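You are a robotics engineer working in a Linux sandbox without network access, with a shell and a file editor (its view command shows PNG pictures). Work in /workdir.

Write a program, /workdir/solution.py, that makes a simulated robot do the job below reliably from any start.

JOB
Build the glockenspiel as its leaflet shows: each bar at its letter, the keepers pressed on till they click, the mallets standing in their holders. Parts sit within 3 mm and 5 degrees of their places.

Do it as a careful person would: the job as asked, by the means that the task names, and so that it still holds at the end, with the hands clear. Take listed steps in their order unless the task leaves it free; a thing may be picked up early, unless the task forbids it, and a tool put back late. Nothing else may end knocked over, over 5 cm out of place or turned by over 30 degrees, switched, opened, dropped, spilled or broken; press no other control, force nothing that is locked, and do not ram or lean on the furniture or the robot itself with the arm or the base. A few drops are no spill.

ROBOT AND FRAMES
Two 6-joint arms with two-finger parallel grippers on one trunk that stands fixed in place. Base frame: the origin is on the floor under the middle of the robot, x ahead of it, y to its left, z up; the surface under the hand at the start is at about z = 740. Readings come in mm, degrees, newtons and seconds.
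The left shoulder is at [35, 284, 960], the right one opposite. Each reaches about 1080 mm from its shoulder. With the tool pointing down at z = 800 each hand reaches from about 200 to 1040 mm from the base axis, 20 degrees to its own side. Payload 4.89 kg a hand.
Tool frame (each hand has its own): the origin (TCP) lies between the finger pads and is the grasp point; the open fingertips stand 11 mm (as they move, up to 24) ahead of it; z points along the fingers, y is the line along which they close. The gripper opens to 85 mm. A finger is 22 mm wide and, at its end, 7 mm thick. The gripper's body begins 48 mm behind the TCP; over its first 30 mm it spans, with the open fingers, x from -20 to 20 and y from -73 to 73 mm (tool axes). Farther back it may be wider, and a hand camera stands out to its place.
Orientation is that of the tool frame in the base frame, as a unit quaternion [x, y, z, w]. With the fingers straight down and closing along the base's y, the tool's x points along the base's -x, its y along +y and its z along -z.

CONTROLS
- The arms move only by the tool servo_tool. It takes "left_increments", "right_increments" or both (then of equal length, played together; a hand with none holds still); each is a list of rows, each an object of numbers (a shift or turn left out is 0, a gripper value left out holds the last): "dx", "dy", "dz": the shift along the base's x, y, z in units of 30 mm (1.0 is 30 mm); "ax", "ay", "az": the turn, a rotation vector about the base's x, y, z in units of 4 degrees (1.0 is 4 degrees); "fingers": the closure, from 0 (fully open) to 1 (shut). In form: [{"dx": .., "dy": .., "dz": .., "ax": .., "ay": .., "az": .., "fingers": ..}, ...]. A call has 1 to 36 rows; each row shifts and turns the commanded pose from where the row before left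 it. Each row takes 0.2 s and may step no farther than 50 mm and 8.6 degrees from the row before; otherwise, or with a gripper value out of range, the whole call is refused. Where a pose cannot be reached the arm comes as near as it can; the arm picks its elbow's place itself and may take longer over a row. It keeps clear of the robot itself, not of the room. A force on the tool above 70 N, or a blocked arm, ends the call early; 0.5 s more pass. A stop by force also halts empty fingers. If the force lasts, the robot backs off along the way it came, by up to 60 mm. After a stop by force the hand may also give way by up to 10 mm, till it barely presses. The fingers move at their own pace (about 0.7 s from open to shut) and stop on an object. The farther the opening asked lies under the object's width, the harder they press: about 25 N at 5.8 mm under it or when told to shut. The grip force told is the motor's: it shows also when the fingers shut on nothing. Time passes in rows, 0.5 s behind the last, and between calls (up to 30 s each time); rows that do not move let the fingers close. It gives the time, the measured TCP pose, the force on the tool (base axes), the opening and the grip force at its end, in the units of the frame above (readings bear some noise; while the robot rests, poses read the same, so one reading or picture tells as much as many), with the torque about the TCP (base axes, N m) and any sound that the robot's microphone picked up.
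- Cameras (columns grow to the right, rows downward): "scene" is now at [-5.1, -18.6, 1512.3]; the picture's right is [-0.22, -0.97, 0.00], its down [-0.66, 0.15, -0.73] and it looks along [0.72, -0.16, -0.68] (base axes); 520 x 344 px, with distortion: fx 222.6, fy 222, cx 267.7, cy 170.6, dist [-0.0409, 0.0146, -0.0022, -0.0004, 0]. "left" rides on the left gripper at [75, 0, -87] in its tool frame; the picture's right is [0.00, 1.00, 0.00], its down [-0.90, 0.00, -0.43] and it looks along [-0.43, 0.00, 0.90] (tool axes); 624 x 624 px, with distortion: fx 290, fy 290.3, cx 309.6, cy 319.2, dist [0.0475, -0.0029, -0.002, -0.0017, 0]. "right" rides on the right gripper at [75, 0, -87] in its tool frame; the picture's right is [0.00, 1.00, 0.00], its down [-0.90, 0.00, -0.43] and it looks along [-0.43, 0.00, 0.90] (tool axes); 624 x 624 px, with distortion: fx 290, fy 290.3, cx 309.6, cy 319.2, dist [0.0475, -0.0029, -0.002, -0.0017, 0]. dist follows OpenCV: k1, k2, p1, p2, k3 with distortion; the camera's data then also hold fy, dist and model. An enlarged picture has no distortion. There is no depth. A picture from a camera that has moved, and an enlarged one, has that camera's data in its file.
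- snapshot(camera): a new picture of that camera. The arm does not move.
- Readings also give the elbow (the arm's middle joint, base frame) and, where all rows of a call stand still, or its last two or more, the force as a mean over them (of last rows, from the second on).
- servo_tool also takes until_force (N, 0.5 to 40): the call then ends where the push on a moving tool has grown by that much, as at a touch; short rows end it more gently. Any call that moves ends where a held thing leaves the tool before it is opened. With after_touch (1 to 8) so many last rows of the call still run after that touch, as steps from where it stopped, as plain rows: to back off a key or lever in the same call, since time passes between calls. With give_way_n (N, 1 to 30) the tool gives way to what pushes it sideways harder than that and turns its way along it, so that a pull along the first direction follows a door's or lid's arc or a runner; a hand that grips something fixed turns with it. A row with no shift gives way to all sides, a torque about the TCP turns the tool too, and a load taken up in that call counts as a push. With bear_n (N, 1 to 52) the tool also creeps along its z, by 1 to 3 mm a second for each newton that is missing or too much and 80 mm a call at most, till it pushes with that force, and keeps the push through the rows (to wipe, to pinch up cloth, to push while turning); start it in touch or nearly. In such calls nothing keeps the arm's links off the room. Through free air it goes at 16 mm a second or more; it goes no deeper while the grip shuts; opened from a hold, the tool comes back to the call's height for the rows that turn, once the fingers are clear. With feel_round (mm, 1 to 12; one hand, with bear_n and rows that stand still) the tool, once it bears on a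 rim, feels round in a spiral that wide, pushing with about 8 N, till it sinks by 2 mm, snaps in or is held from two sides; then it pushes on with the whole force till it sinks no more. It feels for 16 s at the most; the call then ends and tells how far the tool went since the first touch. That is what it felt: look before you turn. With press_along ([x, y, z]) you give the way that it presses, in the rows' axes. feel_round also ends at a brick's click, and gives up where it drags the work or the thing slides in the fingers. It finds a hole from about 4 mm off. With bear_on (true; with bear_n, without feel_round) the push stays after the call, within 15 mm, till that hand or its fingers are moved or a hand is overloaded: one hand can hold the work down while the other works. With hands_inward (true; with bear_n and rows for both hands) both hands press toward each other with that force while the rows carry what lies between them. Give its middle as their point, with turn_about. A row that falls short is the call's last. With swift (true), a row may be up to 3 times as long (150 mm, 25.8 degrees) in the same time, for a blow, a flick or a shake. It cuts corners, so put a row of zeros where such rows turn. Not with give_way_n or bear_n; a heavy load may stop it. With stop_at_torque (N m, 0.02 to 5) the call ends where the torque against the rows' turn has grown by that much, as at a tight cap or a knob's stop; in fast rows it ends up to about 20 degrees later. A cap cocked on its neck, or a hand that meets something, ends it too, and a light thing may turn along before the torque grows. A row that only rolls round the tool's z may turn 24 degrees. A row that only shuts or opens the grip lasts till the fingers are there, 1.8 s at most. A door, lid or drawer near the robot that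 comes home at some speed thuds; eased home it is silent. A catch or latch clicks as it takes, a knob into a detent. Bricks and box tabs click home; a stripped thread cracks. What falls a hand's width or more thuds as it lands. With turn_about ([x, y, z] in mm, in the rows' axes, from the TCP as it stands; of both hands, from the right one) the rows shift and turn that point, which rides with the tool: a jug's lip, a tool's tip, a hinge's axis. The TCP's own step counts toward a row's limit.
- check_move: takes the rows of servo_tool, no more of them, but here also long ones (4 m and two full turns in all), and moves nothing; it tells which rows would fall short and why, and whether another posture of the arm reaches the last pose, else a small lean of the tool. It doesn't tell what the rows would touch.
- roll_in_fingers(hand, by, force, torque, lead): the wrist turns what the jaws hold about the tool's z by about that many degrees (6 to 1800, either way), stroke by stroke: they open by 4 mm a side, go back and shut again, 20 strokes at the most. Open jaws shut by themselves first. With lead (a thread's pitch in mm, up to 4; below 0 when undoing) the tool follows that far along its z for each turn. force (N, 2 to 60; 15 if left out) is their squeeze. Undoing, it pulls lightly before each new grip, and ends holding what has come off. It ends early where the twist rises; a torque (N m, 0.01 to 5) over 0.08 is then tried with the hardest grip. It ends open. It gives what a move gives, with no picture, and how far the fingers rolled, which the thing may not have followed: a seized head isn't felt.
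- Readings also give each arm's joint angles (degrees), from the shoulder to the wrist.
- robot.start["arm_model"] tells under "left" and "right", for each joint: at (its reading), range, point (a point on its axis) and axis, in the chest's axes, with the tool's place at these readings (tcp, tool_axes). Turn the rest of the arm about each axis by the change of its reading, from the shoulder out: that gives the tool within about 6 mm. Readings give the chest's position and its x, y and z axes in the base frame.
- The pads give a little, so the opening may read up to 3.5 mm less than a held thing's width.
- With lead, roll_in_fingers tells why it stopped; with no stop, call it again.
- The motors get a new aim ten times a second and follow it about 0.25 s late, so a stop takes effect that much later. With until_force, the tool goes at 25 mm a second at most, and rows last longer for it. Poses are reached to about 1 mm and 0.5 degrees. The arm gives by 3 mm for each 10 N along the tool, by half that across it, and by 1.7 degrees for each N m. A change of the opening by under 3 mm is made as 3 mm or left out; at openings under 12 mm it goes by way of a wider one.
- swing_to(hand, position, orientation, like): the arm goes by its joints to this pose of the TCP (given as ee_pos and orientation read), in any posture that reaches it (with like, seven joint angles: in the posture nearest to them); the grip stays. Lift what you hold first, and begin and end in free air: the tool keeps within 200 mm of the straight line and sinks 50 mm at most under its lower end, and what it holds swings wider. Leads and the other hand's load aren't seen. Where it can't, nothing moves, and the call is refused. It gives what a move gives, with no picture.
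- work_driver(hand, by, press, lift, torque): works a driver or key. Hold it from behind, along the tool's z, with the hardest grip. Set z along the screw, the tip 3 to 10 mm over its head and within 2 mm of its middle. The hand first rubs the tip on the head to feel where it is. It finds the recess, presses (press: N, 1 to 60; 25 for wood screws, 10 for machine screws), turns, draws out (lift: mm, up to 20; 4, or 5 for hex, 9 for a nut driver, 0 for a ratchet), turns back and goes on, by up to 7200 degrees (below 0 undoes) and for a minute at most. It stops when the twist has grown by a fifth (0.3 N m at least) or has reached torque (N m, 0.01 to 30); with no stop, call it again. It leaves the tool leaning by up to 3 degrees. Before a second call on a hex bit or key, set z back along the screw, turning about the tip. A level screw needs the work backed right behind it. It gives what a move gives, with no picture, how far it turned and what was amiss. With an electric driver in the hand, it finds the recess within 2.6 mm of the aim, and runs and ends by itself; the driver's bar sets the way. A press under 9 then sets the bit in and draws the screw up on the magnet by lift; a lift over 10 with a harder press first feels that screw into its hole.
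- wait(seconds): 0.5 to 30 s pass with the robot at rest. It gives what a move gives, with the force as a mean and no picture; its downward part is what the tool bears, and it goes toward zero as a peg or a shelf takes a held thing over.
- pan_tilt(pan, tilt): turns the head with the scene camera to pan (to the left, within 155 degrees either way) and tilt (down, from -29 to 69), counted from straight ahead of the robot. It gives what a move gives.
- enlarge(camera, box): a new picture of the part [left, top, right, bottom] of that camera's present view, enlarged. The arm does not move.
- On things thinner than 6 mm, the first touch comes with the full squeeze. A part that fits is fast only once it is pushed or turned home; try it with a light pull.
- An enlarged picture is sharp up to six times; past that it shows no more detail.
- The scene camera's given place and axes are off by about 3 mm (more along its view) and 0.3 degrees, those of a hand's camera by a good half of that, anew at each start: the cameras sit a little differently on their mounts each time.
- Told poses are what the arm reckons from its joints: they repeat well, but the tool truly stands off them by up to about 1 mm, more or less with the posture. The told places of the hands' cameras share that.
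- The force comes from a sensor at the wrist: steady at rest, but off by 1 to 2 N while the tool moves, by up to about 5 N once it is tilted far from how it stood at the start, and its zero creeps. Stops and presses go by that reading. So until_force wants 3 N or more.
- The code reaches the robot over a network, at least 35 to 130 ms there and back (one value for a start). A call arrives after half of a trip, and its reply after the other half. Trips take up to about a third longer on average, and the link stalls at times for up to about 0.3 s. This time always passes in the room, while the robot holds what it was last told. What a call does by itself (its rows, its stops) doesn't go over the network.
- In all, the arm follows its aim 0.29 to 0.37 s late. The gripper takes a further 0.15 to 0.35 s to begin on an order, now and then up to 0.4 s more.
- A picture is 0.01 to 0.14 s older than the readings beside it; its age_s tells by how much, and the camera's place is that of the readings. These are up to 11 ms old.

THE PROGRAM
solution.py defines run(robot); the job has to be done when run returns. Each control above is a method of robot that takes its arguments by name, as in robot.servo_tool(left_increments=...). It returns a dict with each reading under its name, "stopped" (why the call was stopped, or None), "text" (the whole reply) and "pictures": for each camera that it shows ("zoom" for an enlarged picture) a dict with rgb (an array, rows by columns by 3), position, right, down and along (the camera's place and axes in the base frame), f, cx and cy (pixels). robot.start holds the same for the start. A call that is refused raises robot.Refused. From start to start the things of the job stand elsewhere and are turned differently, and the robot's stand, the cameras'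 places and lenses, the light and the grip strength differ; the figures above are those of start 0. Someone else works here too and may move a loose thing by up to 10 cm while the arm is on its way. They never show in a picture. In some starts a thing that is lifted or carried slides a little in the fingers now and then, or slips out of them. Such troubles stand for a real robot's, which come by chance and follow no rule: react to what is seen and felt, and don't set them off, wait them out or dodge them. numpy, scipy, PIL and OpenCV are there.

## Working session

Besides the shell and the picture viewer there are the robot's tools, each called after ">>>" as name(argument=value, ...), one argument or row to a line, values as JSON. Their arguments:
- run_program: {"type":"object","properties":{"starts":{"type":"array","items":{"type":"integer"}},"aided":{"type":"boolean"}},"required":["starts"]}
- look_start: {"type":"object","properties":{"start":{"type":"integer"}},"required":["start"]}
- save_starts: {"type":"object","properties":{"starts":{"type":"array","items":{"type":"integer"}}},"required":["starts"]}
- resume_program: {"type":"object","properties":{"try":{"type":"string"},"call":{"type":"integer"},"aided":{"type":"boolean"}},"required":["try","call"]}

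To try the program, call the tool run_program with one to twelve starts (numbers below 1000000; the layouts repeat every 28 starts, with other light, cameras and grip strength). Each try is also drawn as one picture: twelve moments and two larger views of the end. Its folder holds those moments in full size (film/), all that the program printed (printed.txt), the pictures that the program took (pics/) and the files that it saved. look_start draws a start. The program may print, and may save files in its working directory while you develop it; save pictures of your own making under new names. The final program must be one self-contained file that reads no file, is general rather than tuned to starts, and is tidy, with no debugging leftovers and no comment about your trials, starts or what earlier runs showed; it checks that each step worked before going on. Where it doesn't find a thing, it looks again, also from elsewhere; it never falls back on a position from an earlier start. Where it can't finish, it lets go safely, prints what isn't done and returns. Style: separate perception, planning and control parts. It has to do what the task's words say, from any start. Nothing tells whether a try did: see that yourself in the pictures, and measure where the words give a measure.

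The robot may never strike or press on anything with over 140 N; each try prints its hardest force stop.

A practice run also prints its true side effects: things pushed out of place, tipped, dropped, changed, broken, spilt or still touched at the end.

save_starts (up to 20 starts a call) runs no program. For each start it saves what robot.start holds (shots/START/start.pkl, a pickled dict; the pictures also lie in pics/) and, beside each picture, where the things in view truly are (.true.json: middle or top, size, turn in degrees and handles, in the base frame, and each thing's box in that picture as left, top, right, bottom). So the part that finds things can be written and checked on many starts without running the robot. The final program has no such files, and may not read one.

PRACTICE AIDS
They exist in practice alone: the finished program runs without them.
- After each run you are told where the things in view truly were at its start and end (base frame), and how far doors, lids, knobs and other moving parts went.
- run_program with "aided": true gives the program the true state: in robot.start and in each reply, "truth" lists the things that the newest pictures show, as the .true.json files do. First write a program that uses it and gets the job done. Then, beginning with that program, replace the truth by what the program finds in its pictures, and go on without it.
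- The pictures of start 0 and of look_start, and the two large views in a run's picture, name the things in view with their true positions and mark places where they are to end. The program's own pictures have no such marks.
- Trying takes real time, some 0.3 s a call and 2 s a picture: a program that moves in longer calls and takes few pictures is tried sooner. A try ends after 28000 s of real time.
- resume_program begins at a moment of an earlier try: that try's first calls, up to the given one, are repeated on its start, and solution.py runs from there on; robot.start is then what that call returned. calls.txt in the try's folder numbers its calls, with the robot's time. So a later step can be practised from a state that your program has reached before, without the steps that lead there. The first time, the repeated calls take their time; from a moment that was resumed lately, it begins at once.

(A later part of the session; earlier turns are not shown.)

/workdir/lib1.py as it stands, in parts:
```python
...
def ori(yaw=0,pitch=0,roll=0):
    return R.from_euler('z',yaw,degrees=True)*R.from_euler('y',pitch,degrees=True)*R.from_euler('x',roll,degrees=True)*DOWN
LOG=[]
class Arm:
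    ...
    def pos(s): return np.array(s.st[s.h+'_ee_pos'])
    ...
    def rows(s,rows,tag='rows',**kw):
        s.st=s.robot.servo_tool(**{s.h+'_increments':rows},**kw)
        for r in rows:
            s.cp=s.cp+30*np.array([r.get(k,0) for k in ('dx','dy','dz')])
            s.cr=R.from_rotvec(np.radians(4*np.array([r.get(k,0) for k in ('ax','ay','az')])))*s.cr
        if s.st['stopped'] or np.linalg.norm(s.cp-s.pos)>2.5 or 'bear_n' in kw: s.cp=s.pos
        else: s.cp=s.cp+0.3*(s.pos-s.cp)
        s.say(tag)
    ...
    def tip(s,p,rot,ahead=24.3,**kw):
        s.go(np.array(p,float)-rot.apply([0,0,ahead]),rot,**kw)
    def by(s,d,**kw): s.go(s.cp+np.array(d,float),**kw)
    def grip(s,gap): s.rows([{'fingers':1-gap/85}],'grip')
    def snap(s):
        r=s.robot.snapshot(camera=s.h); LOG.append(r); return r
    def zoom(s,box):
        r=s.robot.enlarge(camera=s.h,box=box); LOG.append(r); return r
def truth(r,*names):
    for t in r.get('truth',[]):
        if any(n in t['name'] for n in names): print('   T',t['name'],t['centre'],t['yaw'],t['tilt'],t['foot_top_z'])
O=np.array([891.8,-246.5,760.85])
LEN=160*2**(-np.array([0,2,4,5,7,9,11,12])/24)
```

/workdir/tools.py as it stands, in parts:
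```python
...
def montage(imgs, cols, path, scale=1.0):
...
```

View /workdir/v/a.png

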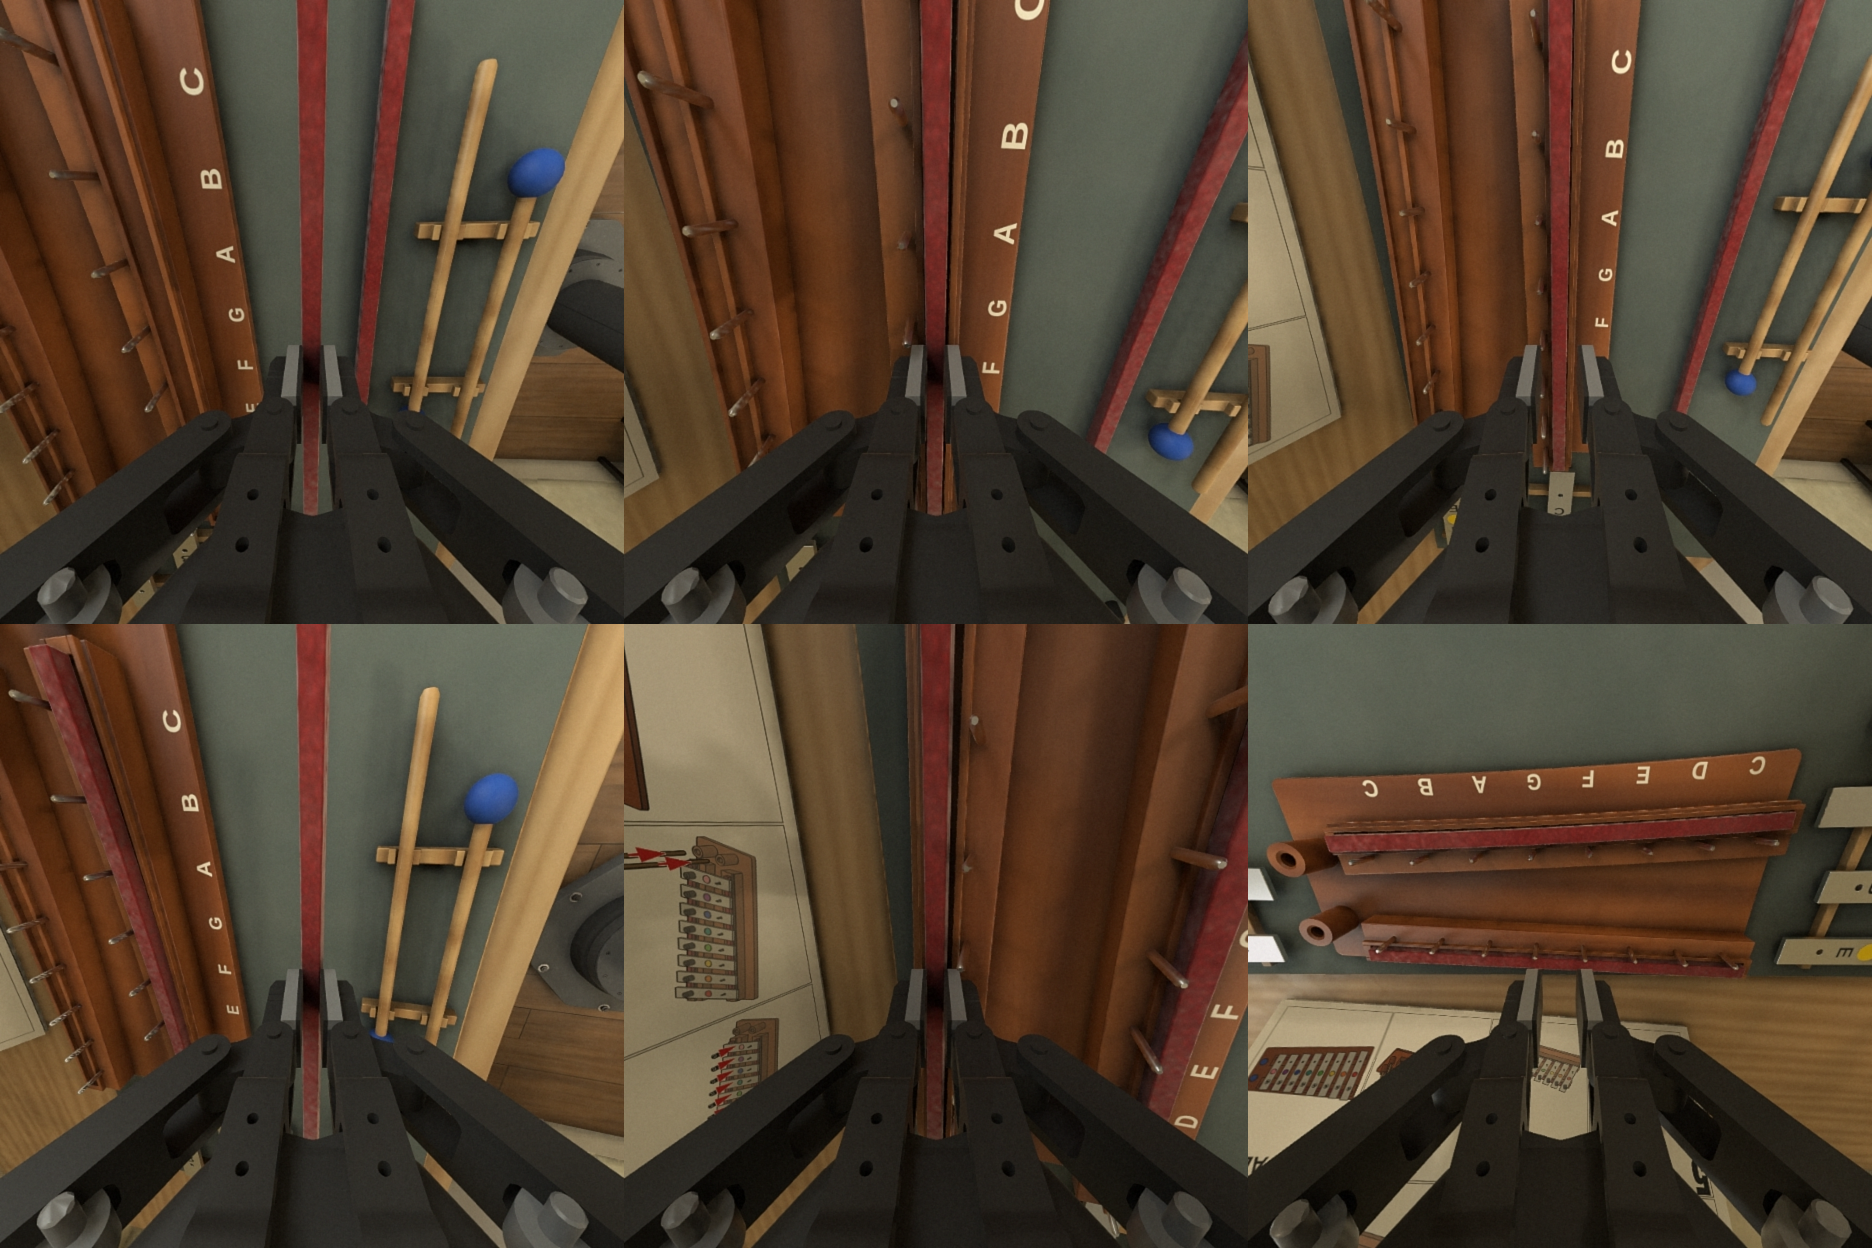

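```bash
cd /workdir && tail -3 runs/007_start0/calls.txt; cat lib1.py > solution.py; cat >> solution.py <<'EOF'
def run(robot):
    a=Arm(robot,'right')
    # nudge near felt
    a.tip([848,-360,830],ori(90),gap=0); a.tip([848,-360,797],ori(90),step=15)
    a.by([0,0,-10],step=0.5,until_force=4,tag='touch')
    a.by([0,0,-0.8]); a.by([0,2.5,0],step=1); truth(a.snap(),'felt')
    a.by([0,0,-6],step=0.5,until_force=4,tag='touch')
    a.by([0,0,50]); truth(a.snap(),'felt','frame')
    for k,name,src,pitch,roll in ((3,'f note',(772.8,-551.9),0,0),(1,'d note',(886.8,-551.9),-20,0),(5,'a note',(943.8,-551.9),-10,-15)):
        r0=ori(90,pitch,roll)
        a.tip([*src,830],r0,gap=42); a.snap()
        a.tip([*src,775],r0); a.tip([*src,752.5+11*np.sin(np.radians(abs(pitch)))],r0,step=10); a.grip(0); a.snap()
        a.by([0,0,65],step=15); truth(a.snap(),name)
        z=a.cp[2]-ori(90,pitch,roll).apply([0,0,-24.3])[2]
        r1=ori(0,pitch,roll); y=O[1]+133-38*k
        a.tip([O[0],y,z],r1); truth(a.snap(),name); a.zoom([230,170,390,500])
        a.by([0,0,-14],step=7); truth(a.snap(),name)
        a.by([0,0,-22],step=1,until_force=4,tag='touch'); truth(a.snap(),name)
        a.grip(30); a.by([0,0,50],step=15); truth(a.snap(),name)
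    for k,src,pitch,yaw in ((3,(668.8,-522.8),0,0),(1,(731.8,-452.8),-25,0)):
        r0=ori(yaw,pitch)
        a.tip([*src,830],r0,gap=35); a.snap()
        a.tip([*src,775],r0); a.tip([*src,752.5+6*np.sin(np.radians(abs(pitch)))],r0,step=10); a.grip(0); a.snap()
        a.by([0,0,70],step=15); truth(a.snap(),'keeper'); a.zoom([260,300,360,400])
        z=a.cp[2]-r0.apply([0,0,-24.3])[2]
        a.tip([O[0]+0.276*LEN[k],O[1]+133-38*k,z],r0); 
        a.by([0,0,-11],step=7); truth(a.snap(),'keeper'); a.zoom([260,300,360,400])
        for f in (4,6,8,8):
            a.by([0,0,-15],step=0.5,until_force=f,tag='touch'); truth(a.snap(),'keeper')
        a.grip(25); a.by([0,0,50],step=15); truth(a.snap(),'keeper'); a.zoom([230,220,390,380])
    pickle.dump(LOG,open('log.pkl','wb'))
EOF
```

```text
43 52.0 s snapshot
44 54.9 s servo_tool
45 55.0 s snapshot
```

>>> resume_program(
  try="007_start0",
  call=44,
  aided=true,
)

```text
start 0: the program ran to its end; ended at 188 s after 113 calls; force stops 0; side effects: none; picture: runs/008_start0/film.png
truly, at the start (base frame, mm): felt strip middle [763.0, -264.0, 753.0], turned -90.0 degrees; mallet middle [652.0, -243.0, 761.0], turned 0.0 degrees; felt strip middle [726.0, -264.0, 753.0], turned -90.0 degrees; mallet middle [687.0, -275.0, 761.0], turned 180.0 degrees; low c note bar middle [829.0, 23.0, 758.0], turned 0.0 degrees; d note bar middle [886.0, -551.0, 758.0], turned 0.0 degrees; e note bar middle [943.0, 23.0, 758.0], turned 0.0 degrees; f note bar middle [772.0, -551.0, 758.0], turned 0.0 degrees; g note bar middle [772.0, 23.0, 758.0], turned 0.0 degrees; a note bar middle [943.0, -551.0, 758.0], turned 0.0 degrees; b note bar middle [886.0, 23.0, 758.0], turned 0.0 degrees; high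 c note bar middle [829.0, -551.0, 758.0], turned 0.0 degrees; rubber keeper middle [708.0, -49.0, 755.0], turned -90.0 degrees; rubber keeper middle [731.0, -452.0, 755.0], turned 2.0 degrees; rubber keeper middle [668.0, -6.0, 755.0], turned -90.0 degrees; rubber keeper middle [668.0, -522.0, 755.0], turned -90.0 degrees
truly, at the end (base frame, mm): felt strip middle [842.0, -246.0, 785.0], turned -87.0 degrees; mallet middle [652.0, -243.0, 761.0], turned 0.0 degrees; felt strip middle [941.0, -246.0, 785.0], turned -93.0 degrees; mallet middle [687.0, -275.0, 761.0], turned 180.0 degrees; low c note bar middle [829.0, 23.0, 758.0], turned 0.0 degrees; d note bar middle [891.0, -151.0, 792.0], turned -90.0 degrees; e note bar middle [943.0, 23.0, 758.0], turned 0.0 degrees; f note bar middle [892.0, -226.0, 792.0], turned -90.0 degrees; g note bar middle [772.0, 23.0, 758.0], turned 0.0 degrees; a note bar middle [891.0, -300.0, 803.0], turned -91.0 degrees; b note bar middle [886.0, 23.0, 758.0], turned 0.0 degrees; rubber keeper middle [708.0, -49.0, 755.0], turned -90.0 degrees; rubber keeper middle [932.0, -151.0, 804.0], turned 2.0 degrees; rubber keeper middle [668.0, -6.0, 755.0], turned -90.0 degrees; rubber keeper middle [929.0, -227.0, 804.0], turned -90.0 degrees; rubber keeper middle [730.0, 17.0, 755.0], turned 18.0 degrees
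[0.17, 0.03, 0.09] gap 12.8 25.3 ["stopped in row 28 (right hand): the force on the tool changed by as much as was asked; the commanded pose now lies on the row's line, as far along as the tool got"]
   T rubber keeper [708.0, -49.0, 755.0] -90.0 0 [748.0, 762.0]
   T rubber keeper [933.0, -151.0, 804.0] 2.0 0 [797.0, 811.0]
   T rubber keeper [668.0, -6.0, 755.0] -90.0 0 [748.0, 762.0]
   T rubber keeper [929.0, -227.0, 804.0] -90.0 0 [797.0, 811.0]
touch [ 923.6 -151.   825.4] e [ 0.14 -0.07 -0.09] F [ 0.7 -1.   1.1] T [0.16, 0.02, 0.07] gap 12.8 24.7 ["stopped in row 9 (right hand): the force on the tool changed by as much as was asked; the commanded pose now lies on the row's line, as far along as the tool got"]
   T rubber keeper [708.0, -49.0, 755.0] -90.0 0 [748.0, 762.0]
   T rubber keeper [933.0, -151.0, 804.0] 2.0 0 [797.0, 811.0]
   T rubber keeper [668.0, -6.0, 755.0] -90.0 0 [748.0, 762.0]
   T rubber keeper [929.0, -227.0, 804.0] -90.0 0 [797.0, 811.0]
touch [ 923.6 -151.   825.4] e [ 0.14 -0.07 -0.09] F [ 0.8 -0.9  1.2] T [0.14, 0.04, 0.07] gap 12.8 25.0 ["stopped in row 11 (right hand): the force on the tool changed by as much as was asked; the commanded pose now lies on the row's line, as far along as the tool got"]
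   T rubber keeper [708.0, -49.0, 755.0] -90.0 0 [748.0, 762.0]
   T rubber keeper [933.0, -151.0, 804.0] 2.0 0 [797.0, 811.0]
   T rubber keeper [668.0, -6.0, 755.0] -90.0 0 [748.0, 762.0]
   T rubber keeper [929.0, -227.0, 804.0] -90.0 0 [797.0, 811.0]
touch [ 923.4 -150.9  825.4] e [ 0.14 -0.54 -0.09] F [ 0.4 -0.9  1.2] T [0.13, 0.01, 0.07] gap 12.8 25.0 ["stopped in row 13 (right hand): the force on the tool changed by as much as was asked; the commanded pose now lies on the row's line, as far along as the tool got"]
   T rubber keeper [708.0, -49.0, 755.0] -90.0 0 [748.0, 762.0]
   T rubber keeper [933.0, -151.0, 804.0] 2.0 0 [797.0, 811.0]
   T rubber keeper [668.0, -6.0, 755.0] -90.0 0 [748.0, 762.0]
   T rubber keeper [929.0, -227.0, 804.0] -90.0 0 [797.0, 811.0]
grip [ 923.5 -151.   825.4] e [ 0.14  0.04 -0.09] F [ 0.6 -0.8 -0.1] T [0.13, 0.06, 0.06] gap 25.3 0.2 []
go [ 923.4 -150.9  874.8] e [ 0.14  0.04 -0.09] F [ 0.8 -0.8 -0.6] T [0.11, 0.07, 0.03] gap 25.3 0.0 []
   T rubber keeper [708.0, -49.0, 755.0] -90.0 0 [748.0, 762.0]
   T rubber keeper [932.0, -151.0, 804.0] 2.0 0 [797.0, 811.0]
   T rubber keeper [668.0, -6.0, 755.0] -90.0 0 [748.0, 762.0]
   T rubber keeper [929.0, -227.0, 804.0] -90.0 0 [797.0, 811.0]
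```

```bash
cd /workdir && grep -v -E "keeper \[(708|668.0, -6|730|651)" runs/008_start0/printed.txt | sed 's/(right hand): the force on the tool changed.*//' | cut -c1-170 | grep -v "^go" ; python3 -c "
from tools import *
log=pickle.load(open('runs/008_start0/log.pkl','rb'))
P=[list(l['pictures'].values())[0] for l in log]
print(len(P))
montage([P[i]['rgb'] for i in (5,6,8,13,14,16,19,21,22,23,24,25)],4,'v/a.png',0.75)
montage([P[i]['rgb'] for i in (26,29,30,31,35,37,38,41,42,43,47,49)],4,'v/b.png',0.75)
"
```

```text
touch [ 848.3 -360.1  816.9] e [ 0.32  0.16 -0.32] F [0.7 0.  2.1] T [-0.02, 0.06, 0.02] gap 0.0 15.3 ["stopped in row 14 
   T felt strip [842.0, -246.0, 785.0] -87.0 0 [780.0, 790.0]
   T felt strip [940.0, -246.0, 785.0] -93.0 0 [780.0, 790.0]
touch [ 847.9 -357.6  813.5] e [ 0.24  0.08 -0.32] F [ 0.6 -0.5  2. ] T [0.05, 0.05, 0.02] gap 0.0 15.2 ["stopped in row 12 
   T felt strip [842.0, -246.0, 785.0] -87.0 0 [780.0, 790.0]
   T felt strip [940.0, -246.0, 785.0] -93.0 0 [780.0, 790.0]
grip [ 772.4 -552.1  776.1] e [0.   0.16 0.16] F [ 0.4 -0.1  0.7] T [0.0, 0.03, 0.02] gap 24.9 24.5 []
   T f note bar [772.0, -551.0, 824.0] 0.0 0 [822.0, 827.0]
   T f note bar [892.0, -228.0, 823.0] -90.0 0 [821.0, 826.0]
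   T f note bar [892.0, -228.0, 810.0] -90.0 0 [807.0, 813.0]
touch [ 891.3 -227.2  822.5] e [ 0. -0.  0.] F [-0.5  0.1  0.2] T [0.07, 0.03, 0.0] gap 24.9 24.7 ["stopped in row 8 
   T f note bar [892.0, -227.0, 805.0] -90.0 0 [802.0, 808.0]
grip [ 891.3 -227.2  822.6] e [ 0. -0.  0.] F [ 0.2 -0.5  0.2] T [0.06, 0.02, 0.01] gap 29.7 0.1 []
   T f note bar [892.0, -226.0, 792.0] -90.0 0 [790.0, 795.0]
grip [ 886.7 -560.8  779.3] e [ 0.19 -0.17  0.05] F [ 1.3 -0.5  0.7] T [0.05, 0.14, 0.08] gap 24.9 25.0 []
   T d note bar [887.0, -551.0, 824.0] 0.0 0 [821.0, 826.0]
   T d note bar [892.0, -150.0, 823.0] -90.0 0 [821.0, 826.0]
   T d note bar [892.0, -151.0, 809.0] -90.0 0 [807.0, 812.0]
touch [ 882.8 -151.2  826.2] e [-0.02 -0.17  0.11] F [ 0.  -0.6 -0.6] T [0.09, 0.07, 0.04] gap 24.9 24.4 ["stopped in row 6 
   T d note bar [892.0, -151.0, 805.0] -90.0 0 [803.0, 808.0]
grip [ 882.8 -151.2  826.3] e [-0.02 -0.17  0.11] F [ 0.4 -0.6 -0.1] T [0.08, 0.06, 0.04] gap 29.9 0.1 []
   T d note bar [891.0, -151.0, 792.0] -90.0 0 [790.0, 795.0]
grip [ 937.6 -555.9  777.7] e [ 0.17  0.17 -0.2 ] F [ 0.8 -0.4  0.4] T [0.02, 0.13, 0.05] gap 25.3 24.5 []
   T a note bar [943.0, -551.0, 824.0] -3.0 0 [821.0, 826.0]
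   T a note bar [893.0, -301.0, 824.0] -93.0 0 [821.0, 826.0]
   T a note bar [893.0, -302.0, 809.0] -93.0 0 [807.0, 812.0]
touch [ 888.4 -296.5  825.3] e [-0.02 -0.14  0.29] F [-0.8  0.   0.6] T [0.05, -0.11, 0.04] gap 25.3 24.8 ["stopped in row 7 
   T a note bar [893.0, -302.0, 807.0] -93.0 1 [804.0, 809.0]
grip [ 888.5 -296.5  825.3] e [ 0.02 -0.09 -0.17] F [-0.8  0.   0.4] T [0.04, -0.11, 0.03] gap 30.4 0.1 []
   T a note bar [891.0, -300.0, 803.0] -91.0 32 [792.0, 815.0]
grip [ 668.9 -523.   777.5] e [ 0.11  0.11 -0.34] F [0.1 0.  0.5] T [0.0, 0.01, 0.02] gap 11.7 24.4 []
   T rubber keeper [731.0, -452.0, 755.0] 2.0 0 [748.0, 762.0]
   T rubber keeper [668.0, -523.0, 825.0] -90.0 0 [818.0, 832.0]
   T rubber keeper [929.0, -228.0, 814.0] -90.0 0 [807.0, 821.0]
touch [ 930.1 -227.   825.9] e [ 0.11  0.   -0.34] F [0.7 0.8 1.1] T [-0.01, 0.03, 0.01] gap 12.8 25.4 ["stopped in row 25 
   T rubber keeper [929.0, -227.0, 804.0] -90.0 0 [797.0, 811.0]
touch [ 930.1 -227.   825.8] e [ 0.11  0.   -0.34] F [0.9 0.9 1.3] T [0.02, 0.04, 0.01] gap 12.8 24.5 ["stopped in row 9 
   T rubber keeper [929.0, -227.0, 804.0] -90.0 0 [797.0, 811.0]
touch [ 930.1 -227.1  825.8] e [ 0.11  0.   -0.34] F [0.7 1.  1.4] T [0.01, 0.01, 0.01] gap 12.8 24.4 ["stopped in row 11 
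   T rubber keeper [929.0, -227.0, 804.0] -90.0 0 [797.0, 811.0]
touch [ 930.1 -227.1  825.8] e [ 0.11  0.   -0.34] F [0.8 0.8 1.4] T [0.03, 0.02, 0.02] gap 12.8 24.5 ["stopped in row 11 
   T rubber keeper [929.0, -227.0, 804.0] -90.0 0 [797.0, 811.0]
grip [ 929.7 -228.   825.7] e [ 0.11  0.   -0.34] F [0.2 0.2 0.2] T [-0.03, 0.04, 0.0] gap 25.3 0.1 []
   T rubber keeper [929.0, -227.0, 804.0] -90.0 0 [797.0, 811.0]
grip [ 721.6 -453.2  777.1] e [0.22 0.04 0.05] F [ 0.7 -0.8 -0.1] T [0.11, 0.07, 0.07] gap 11.7 24.7 []
   T rubber keeper [731.0, -453.0, 825.0] 2.0 1 [818.0, 832.0]
   T rubber keeper [929.0, -227.0, 804.0] -90.0 0 [797.0, 811.0]
   T rubber keeper [933.0, -151.0, 814.0] 2.0 0 [807.0, 821.0]
   T rubber keeper [929.0, -227.0, 804.0] -90.0 0 [797.0, 811.0]
touch [ 923.7 -151.1  825.4] e [ 0.14 -0.07 -0.09] F [ 0.6 -1.2  0.9] T [0.17, 0.03, 0.09] gap 12.8 25.3 ["stopped in row 28 
   T rubber keeper [933.0, -151.0, 804.0] 2.0 0 [797.0, 811.0]
   T rubber keeper [929.0, -227.0, 804.0] -90.0 0 [797.0, 811.0]
touch [ 923.6 -151.   825.4] e [ 0.14 -0.07 -0.09] F [ 0.7 -1.   1.1] T [0.16, 0.02, 0.07] gap 12.8 24.7 ["stopped in row 9 
   T rubber keeper [933.0, -151.0, 804.0] 2.0 0 [797.0, 811.0]
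   T rubber keeper [929.0, -227.0, 804.0] -90.0 0 [797.0, 811.0]
touch [ 923.6 -151.   825.4] e [ 0.14 -0.07 -0.09] F [ 0.8 -0.9  1.2] T [0.14, 0.04, 0.07] gap 12.8 25.0 ["stopped in row 11 
   T rubber keeper [933.0, -151.0, 804.0] 2.0 0 [797.0, 811.0]
   T rubber keeper [929.0, -227.0, 804.0] -90.0 0 [797.0, 811.0]
touch [ 923.4 -150.9  825.4] e [ 0.14 -0.54 -0.09] F [ 0.4 -0.9  1.2] T [0.13, 0.01, 0.07] gap 12.8 25.0 ["stopped in row 13 
   T rubber keeper [933.0, -151.0, 804.0] 2.0 0 [797.0, 811.0]
   T rubber keeper [929.0, -227.0, 804.0] -90.0 0 [797.0, 811.0]
grip [ 923.5 -151.   825.4] e [ 0.14  0.04 -0.09] F [ 0.6 -0.8 -0.1] T [0.13, 0.06, 0.06] gap 25.3 0.2 []
   T rubber keeper [932.0, -151.0, 804.0] 2.0 0 [797.0, 811.0]
   T rubber keeper [929.0, -227.0, 804.0] -90.0 0 [797.0, 811.0]
50
```

View /workdir/v/a.png

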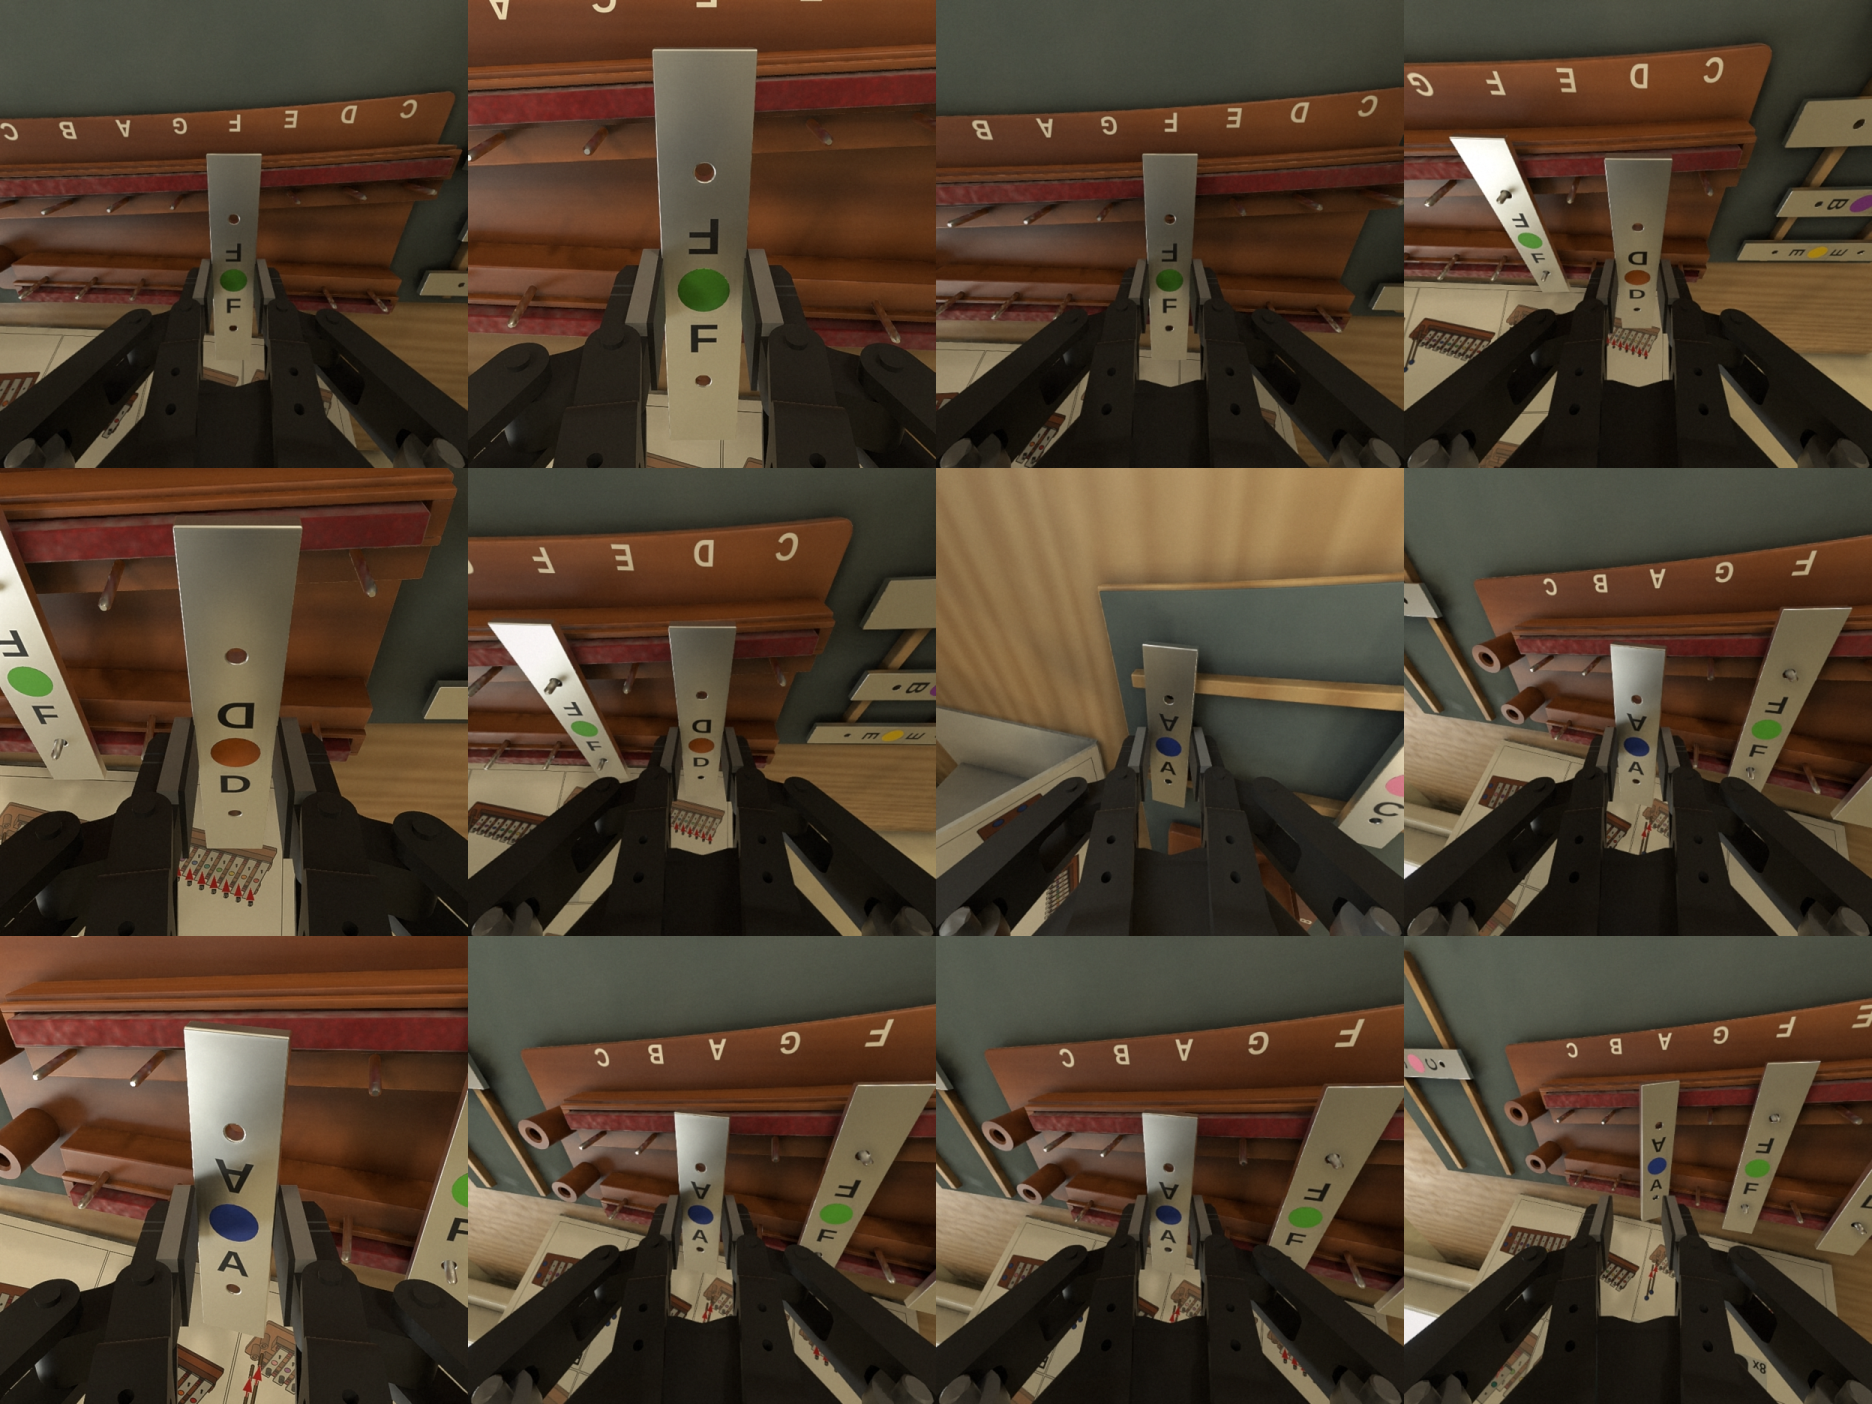

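View /workdir/v/b.png

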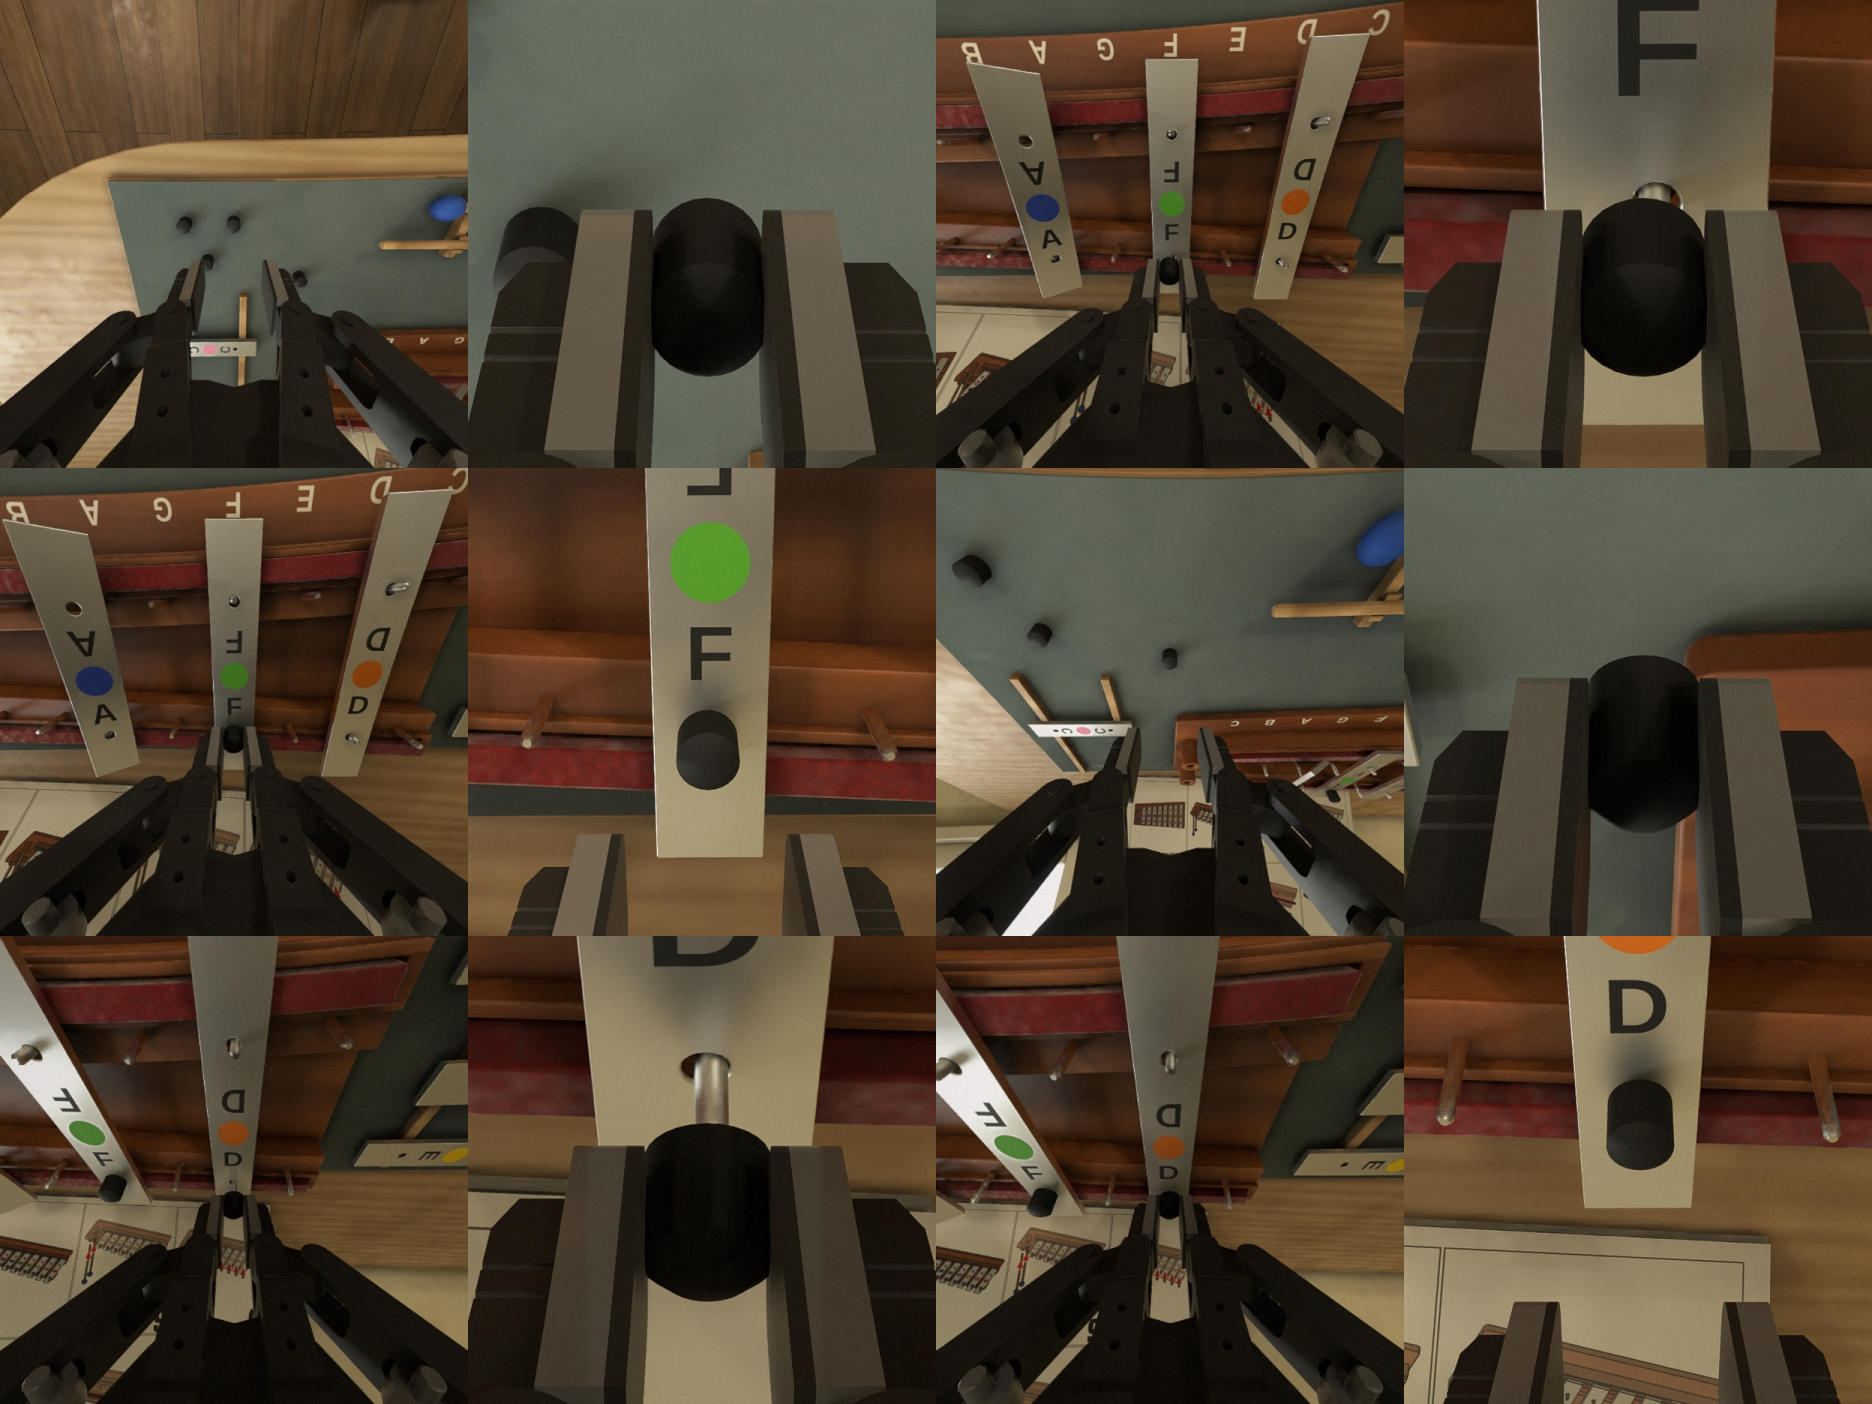

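```bash
cd /workdir && tail -8 runs/008_start0/calls.txt; sed -i "s/return R.from_euler('z',yaw,degrees=True)\*R.from_euler('y',pitch,degrees=True)\*R.from_euler('x',roll,degrees=True)\*DOWN/return R.from_euler('z',yaw,degrees=True)*R.from_euler('x',roll,degrees=True)*R.from_euler('y',pitch,degrees=True)*DOWN/" lib1.py; cat lib1.py > solution.py; cat >> solution.py <<'EOF'
def run(robot):
    a=Arm(robot,'right')
    for f in (10,12,14,16,19,22,26,30):
        z=a.pos[2]
        a.by([0,0,-15],step=0.5,until_force=f,tag='touch %d'%f); truth(a.snap(),'keeper')
        if z-a.pos[2]>1: print(a.st); break
    a.rows([{'dz':0.5/30}]*6+[{}]*2); a.rows([{'dz':-0.5/30}]*6+[{}]*2)
    a.grip(25); a.by([0,0,50],step=15); truth(a.snap(),'keeper'); a.zoom([230,220,390,380])
    # press F keeper with closed fingers, leaning
    r0=ori(0,-20); k=3
    p=np.array([O[0]+0.276*LEN[k],O[1]+133-38*k,830])
    a.tip(p+[0,0,20],r0,gap=0); a.tip(p+[0,0,-10],r0)
    a.by([0,0,-15],step=0.5,until_force=4,tag='touch')
    a.rows([{}]*10,bear_n=30,press_along=[0,0,-1]); truth(a.snap(),'keeper')
    a.by([0,0,50],step=15); truth(a.snap(),'keeper')
    # mallet 1: centre 687,-275 head at +y (y=-177)
    a.tip([690,-260,860],ori(90,0),gap=22)
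    r0=ori(-90,-40)
    a.tip([690,-260,860],ori(0,0)); a.tip([687.8,-262,850],ori(-90,0)); a.snap()
    r0=ori(-90,40); print(r0.apply([0,0,1]))
    a.tip([687.8,-262,800],r0); a.snap()
    a.tip([687.8,-262,760],r0,step=10); a.grip(0); a.snap()
    a.by([0,0,70],step=15); truth(a.snap(),'mallet')
    pickle.dump(LOG,open('log.pkl','wb'))
EOF
```

```text
150 181.3 s servo_tool
151 181.4 s snapshot
152 184.6 s servo_tool
153 184.7 s snapshot
154 186.2 s servo_tool
155 187.8 s servo_tool
156 187.8 s snapshot
157 187.9 s enlarge
```

>>> resume_program(
  try="008_start0",
  call=152,
  aided=true,
)

```text
start 0: the program ran to its end; ended at 240 s after 32 calls; force stops 0; side effects: gl mallet1 is still touched; picture: runs/009_start0/film.png
truly, at the start (base frame, mm): felt strip middle [763.0, -264.0, 753.0], turned -90.0 degrees; mallet middle [652.0, -243.0, 761.0], turned 0.0 degrees; felt strip middle [726.0, -264.0, 753.0], turned -90.0 degrees; mallet middle [687.0, -275.0, 761.0], turned 180.0 degrees; low c note bar middle [829.0, 23.0, 758.0], turned 0.0 degrees; d note bar middle [886.0, -551.0, 758.0], turned 0.0 degrees; e note bar middle [943.0, 23.0, 758.0], turned 0.0 degrees; f note bar middle [772.0, -551.0, 758.0], turned 0.0 degrees; g note bar middle [772.0, 23.0, 758.0], turned 0.0 degrees; a note bar middle [943.0, -551.0, 758.0], turned 0.0 degrees; b note bar middle [886.0, 23.0, 758.0], turned 0.0 degrees; high c note bar middle [829.0, -551.0, 758.0], turned 0.0 degrees; rubber keeper middle [708.0, -49.0, 755.0], turned -90.0 degrees; rubber keeper middle [731.0, -452.0, 755.0], turned 2.0 degrees; rubber keeper middle [668.0, -6.0, 755.0], turned -90.0 degrees; rubber keeper middle [668.0, -522.0, 755.0], turned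 -90.0 degrees
truly, at the end (base frame, mm): felt strip middle [843.0, -246.0, 785.0], turned -87.0 degrees; mallet middle [652.0, -243.0, 761.0], turned 0.0 degrees; felt strip middle [941.0, -246.0, 785.0], turned -93.0 degrees; mallet middle [687.0, -275.0, 831.0], turned -180.0 degrees; low c note bar middle [829.0, 23.0, 758.0], turned 0.0 degrees; d note bar middle [892.0, -151.0, 792.0], turned -90.0 degrees; e note bar middle [943.0, 23.0, 758.0], turned 0.0 degrees; f note bar middle [892.0, -226.0, 792.0], turned -90.0 degrees; g note bar middle [772.0, 23.0, 758.0], turned 0.0 degrees; a note bar middle [891.0, -300.0, 803.0], turned -91.0 degrees; b note bar middle [886.0, 23.0, 758.0], turned 0.0 degrees; high c note bar middle [829.0, -551.0, 758.0], turned 0.0 degrees; rubber keeper middle [708.0, -49.0, 755.0], turned -90.0 degrees; rubber keeper middle [933.0, -151.0, 802.0], turned 1.0 degrees; rubber keeper middle [668.0, -6.0, 755.0], turned -90.0 degrees; rubber keeper middle [730.0, 17.0, 755.0], turned 18.0 degrees
 T rubber keeper [708.0, -49.0, 755.0] -90.0 0 [748.0, 762.0]
   T rubber keeper [933.0, -151.0, 802.0] 1.0 0 [795.0, 809.0]
   T rubber keeper [668.0, -6.0, 755.0] -90.0 0 [748.0, 762.0]
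   T rubber keeper [929.0, -227.0, 804.0] -90.0 0 [797.0, 811.0]
   T rubber keeper [730.0, 17.0, 755.0] 18.0 0 [748.0, 762.0]
go [ 921.6 -228.   872.7] e [-0.21  0.55 -0.15] F [ 0.8 -0.8 -0.1] T [0.11, 0.11, 0.03] gap 0.0 19.4 []
go [ 921.7 -227.8  843.3] e [-0.21  0.55 -0.15] F [ 0.4 -0.3 -0.2] T [0.04, 0.04, 0.01] gap 0.0 19.9 []
touch [ 921.9 -227.6  834.4] e [-0.21  0.55 -0.15] F [ 0.4 -0.6  0.9] T [0.08, 0.04, 0.03] gap 0.0 15.1 ["stopped in row 23 (right hand): the force on the tool changed by as much as was asked; the commanded pose now lies on the row's line, as far along as the tool got"]
rows [ 921.6 -227.2  832.6] e [ 0.02 -0.39 -0.11] F [-5.  -0.7 29.2] T [0.14, 0.15, 0.05] gap 0.0 14.7 ['heard: snap']
   T rubber keeper [708.0, -49.0, 755.0] -90.0 0 [748.0, 762.0]
   T rubber keeper [933.0, -151.0, 802.0] 1.0 0 [795.0, 809.0]
   T rubber keeper [668.0, -6.0, 755.0] -90.0 0 [748.0, 762.0]
   T rubber keeper [929.0, -226.0, 802.0] -90.0 2 [795.0, 810.0]
   T rubber keeper [730.0, 17.0, 755.0] 18.0 0 [748.0, 762.0]
go [ 921.4 -227.4  863.8] e [-0.09  0.66 -0.13] F [ 0.3 -0.8 -0.9] T [0.1, 0.01, 0.02] gap 0.0 19.6 []
   T rubber keeper [708.0, -49.0, 755.0] -90.0 0 [748.0, 762.0]
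   T rubber keeper [933.0, -151.0, 802.0] 1.0 0 [795.0, 809.0]
   T rubber keeper [668.0, -6.0, 755.0] -90.0 0 [748.0, 762.0]
   T rubber keeper [930.0, -227.0, 802.0] -90.0 0 [795.0, 809.0]
   T rubber keeper [730.0, 17.0, 755.0] 18.0 0 [748.0, 762.0]
go [ 690.  -260.5  885.1] e [-0.49 -0.16  0.16] F [0.4 0.3 0.1] T [-0.04, 0.05, 0.01] gap 22.0 0.2 []
go [ 690.  -260.3  884.8] e [-0.34  0.57 -0.11] F [ 0.2 -0.4 -0.4] T [0.05, 0.04, 0.01] gap 22.0 0.1 []
go [ 687.5 -262.3  875. ] e [ 0.41  0.08 -0.16] F [0.6 0.2 0.4] T [-0.02, 0.09, 0.01] gap 22.0 0.1 []
[-0.    0.64 -0.77]
go [ 687.7 -278.2  819.3] e [0.53 0.28 0.19] F [ 2.7 -1.3  0. ] T [0.09, 0.34, 0.28] gap 22.0 0.0 []
go [ 687.8 -277.7  779.2] e [0.53 0.28 0.19] F [ 3.1 -1.5  0.1] T [0.11, 0.37, 0.34] gap 22.0 0.0 []
grip [ 687.8 -277.8  779.2] e [0.53 0.28 0.19] F [ 3.  -1.2  0. ] T [0.08, 0.35, 0.32] gap 7.7 24.9 []
go [ 687.4 -277.8  848.8] e [0.49 0.33 0.29] F [ 2.4 -1.  -0.4] T [0.09, 0.3, 0.25] gap 7.7 25.3 []
   T mallet [652.0, -243.0, 761.0] 0.0 90 [747.0, 774.0]
   T mallet [687.0, -275.0, 831.0] -180.0 90 [817.0, 845.0]
```

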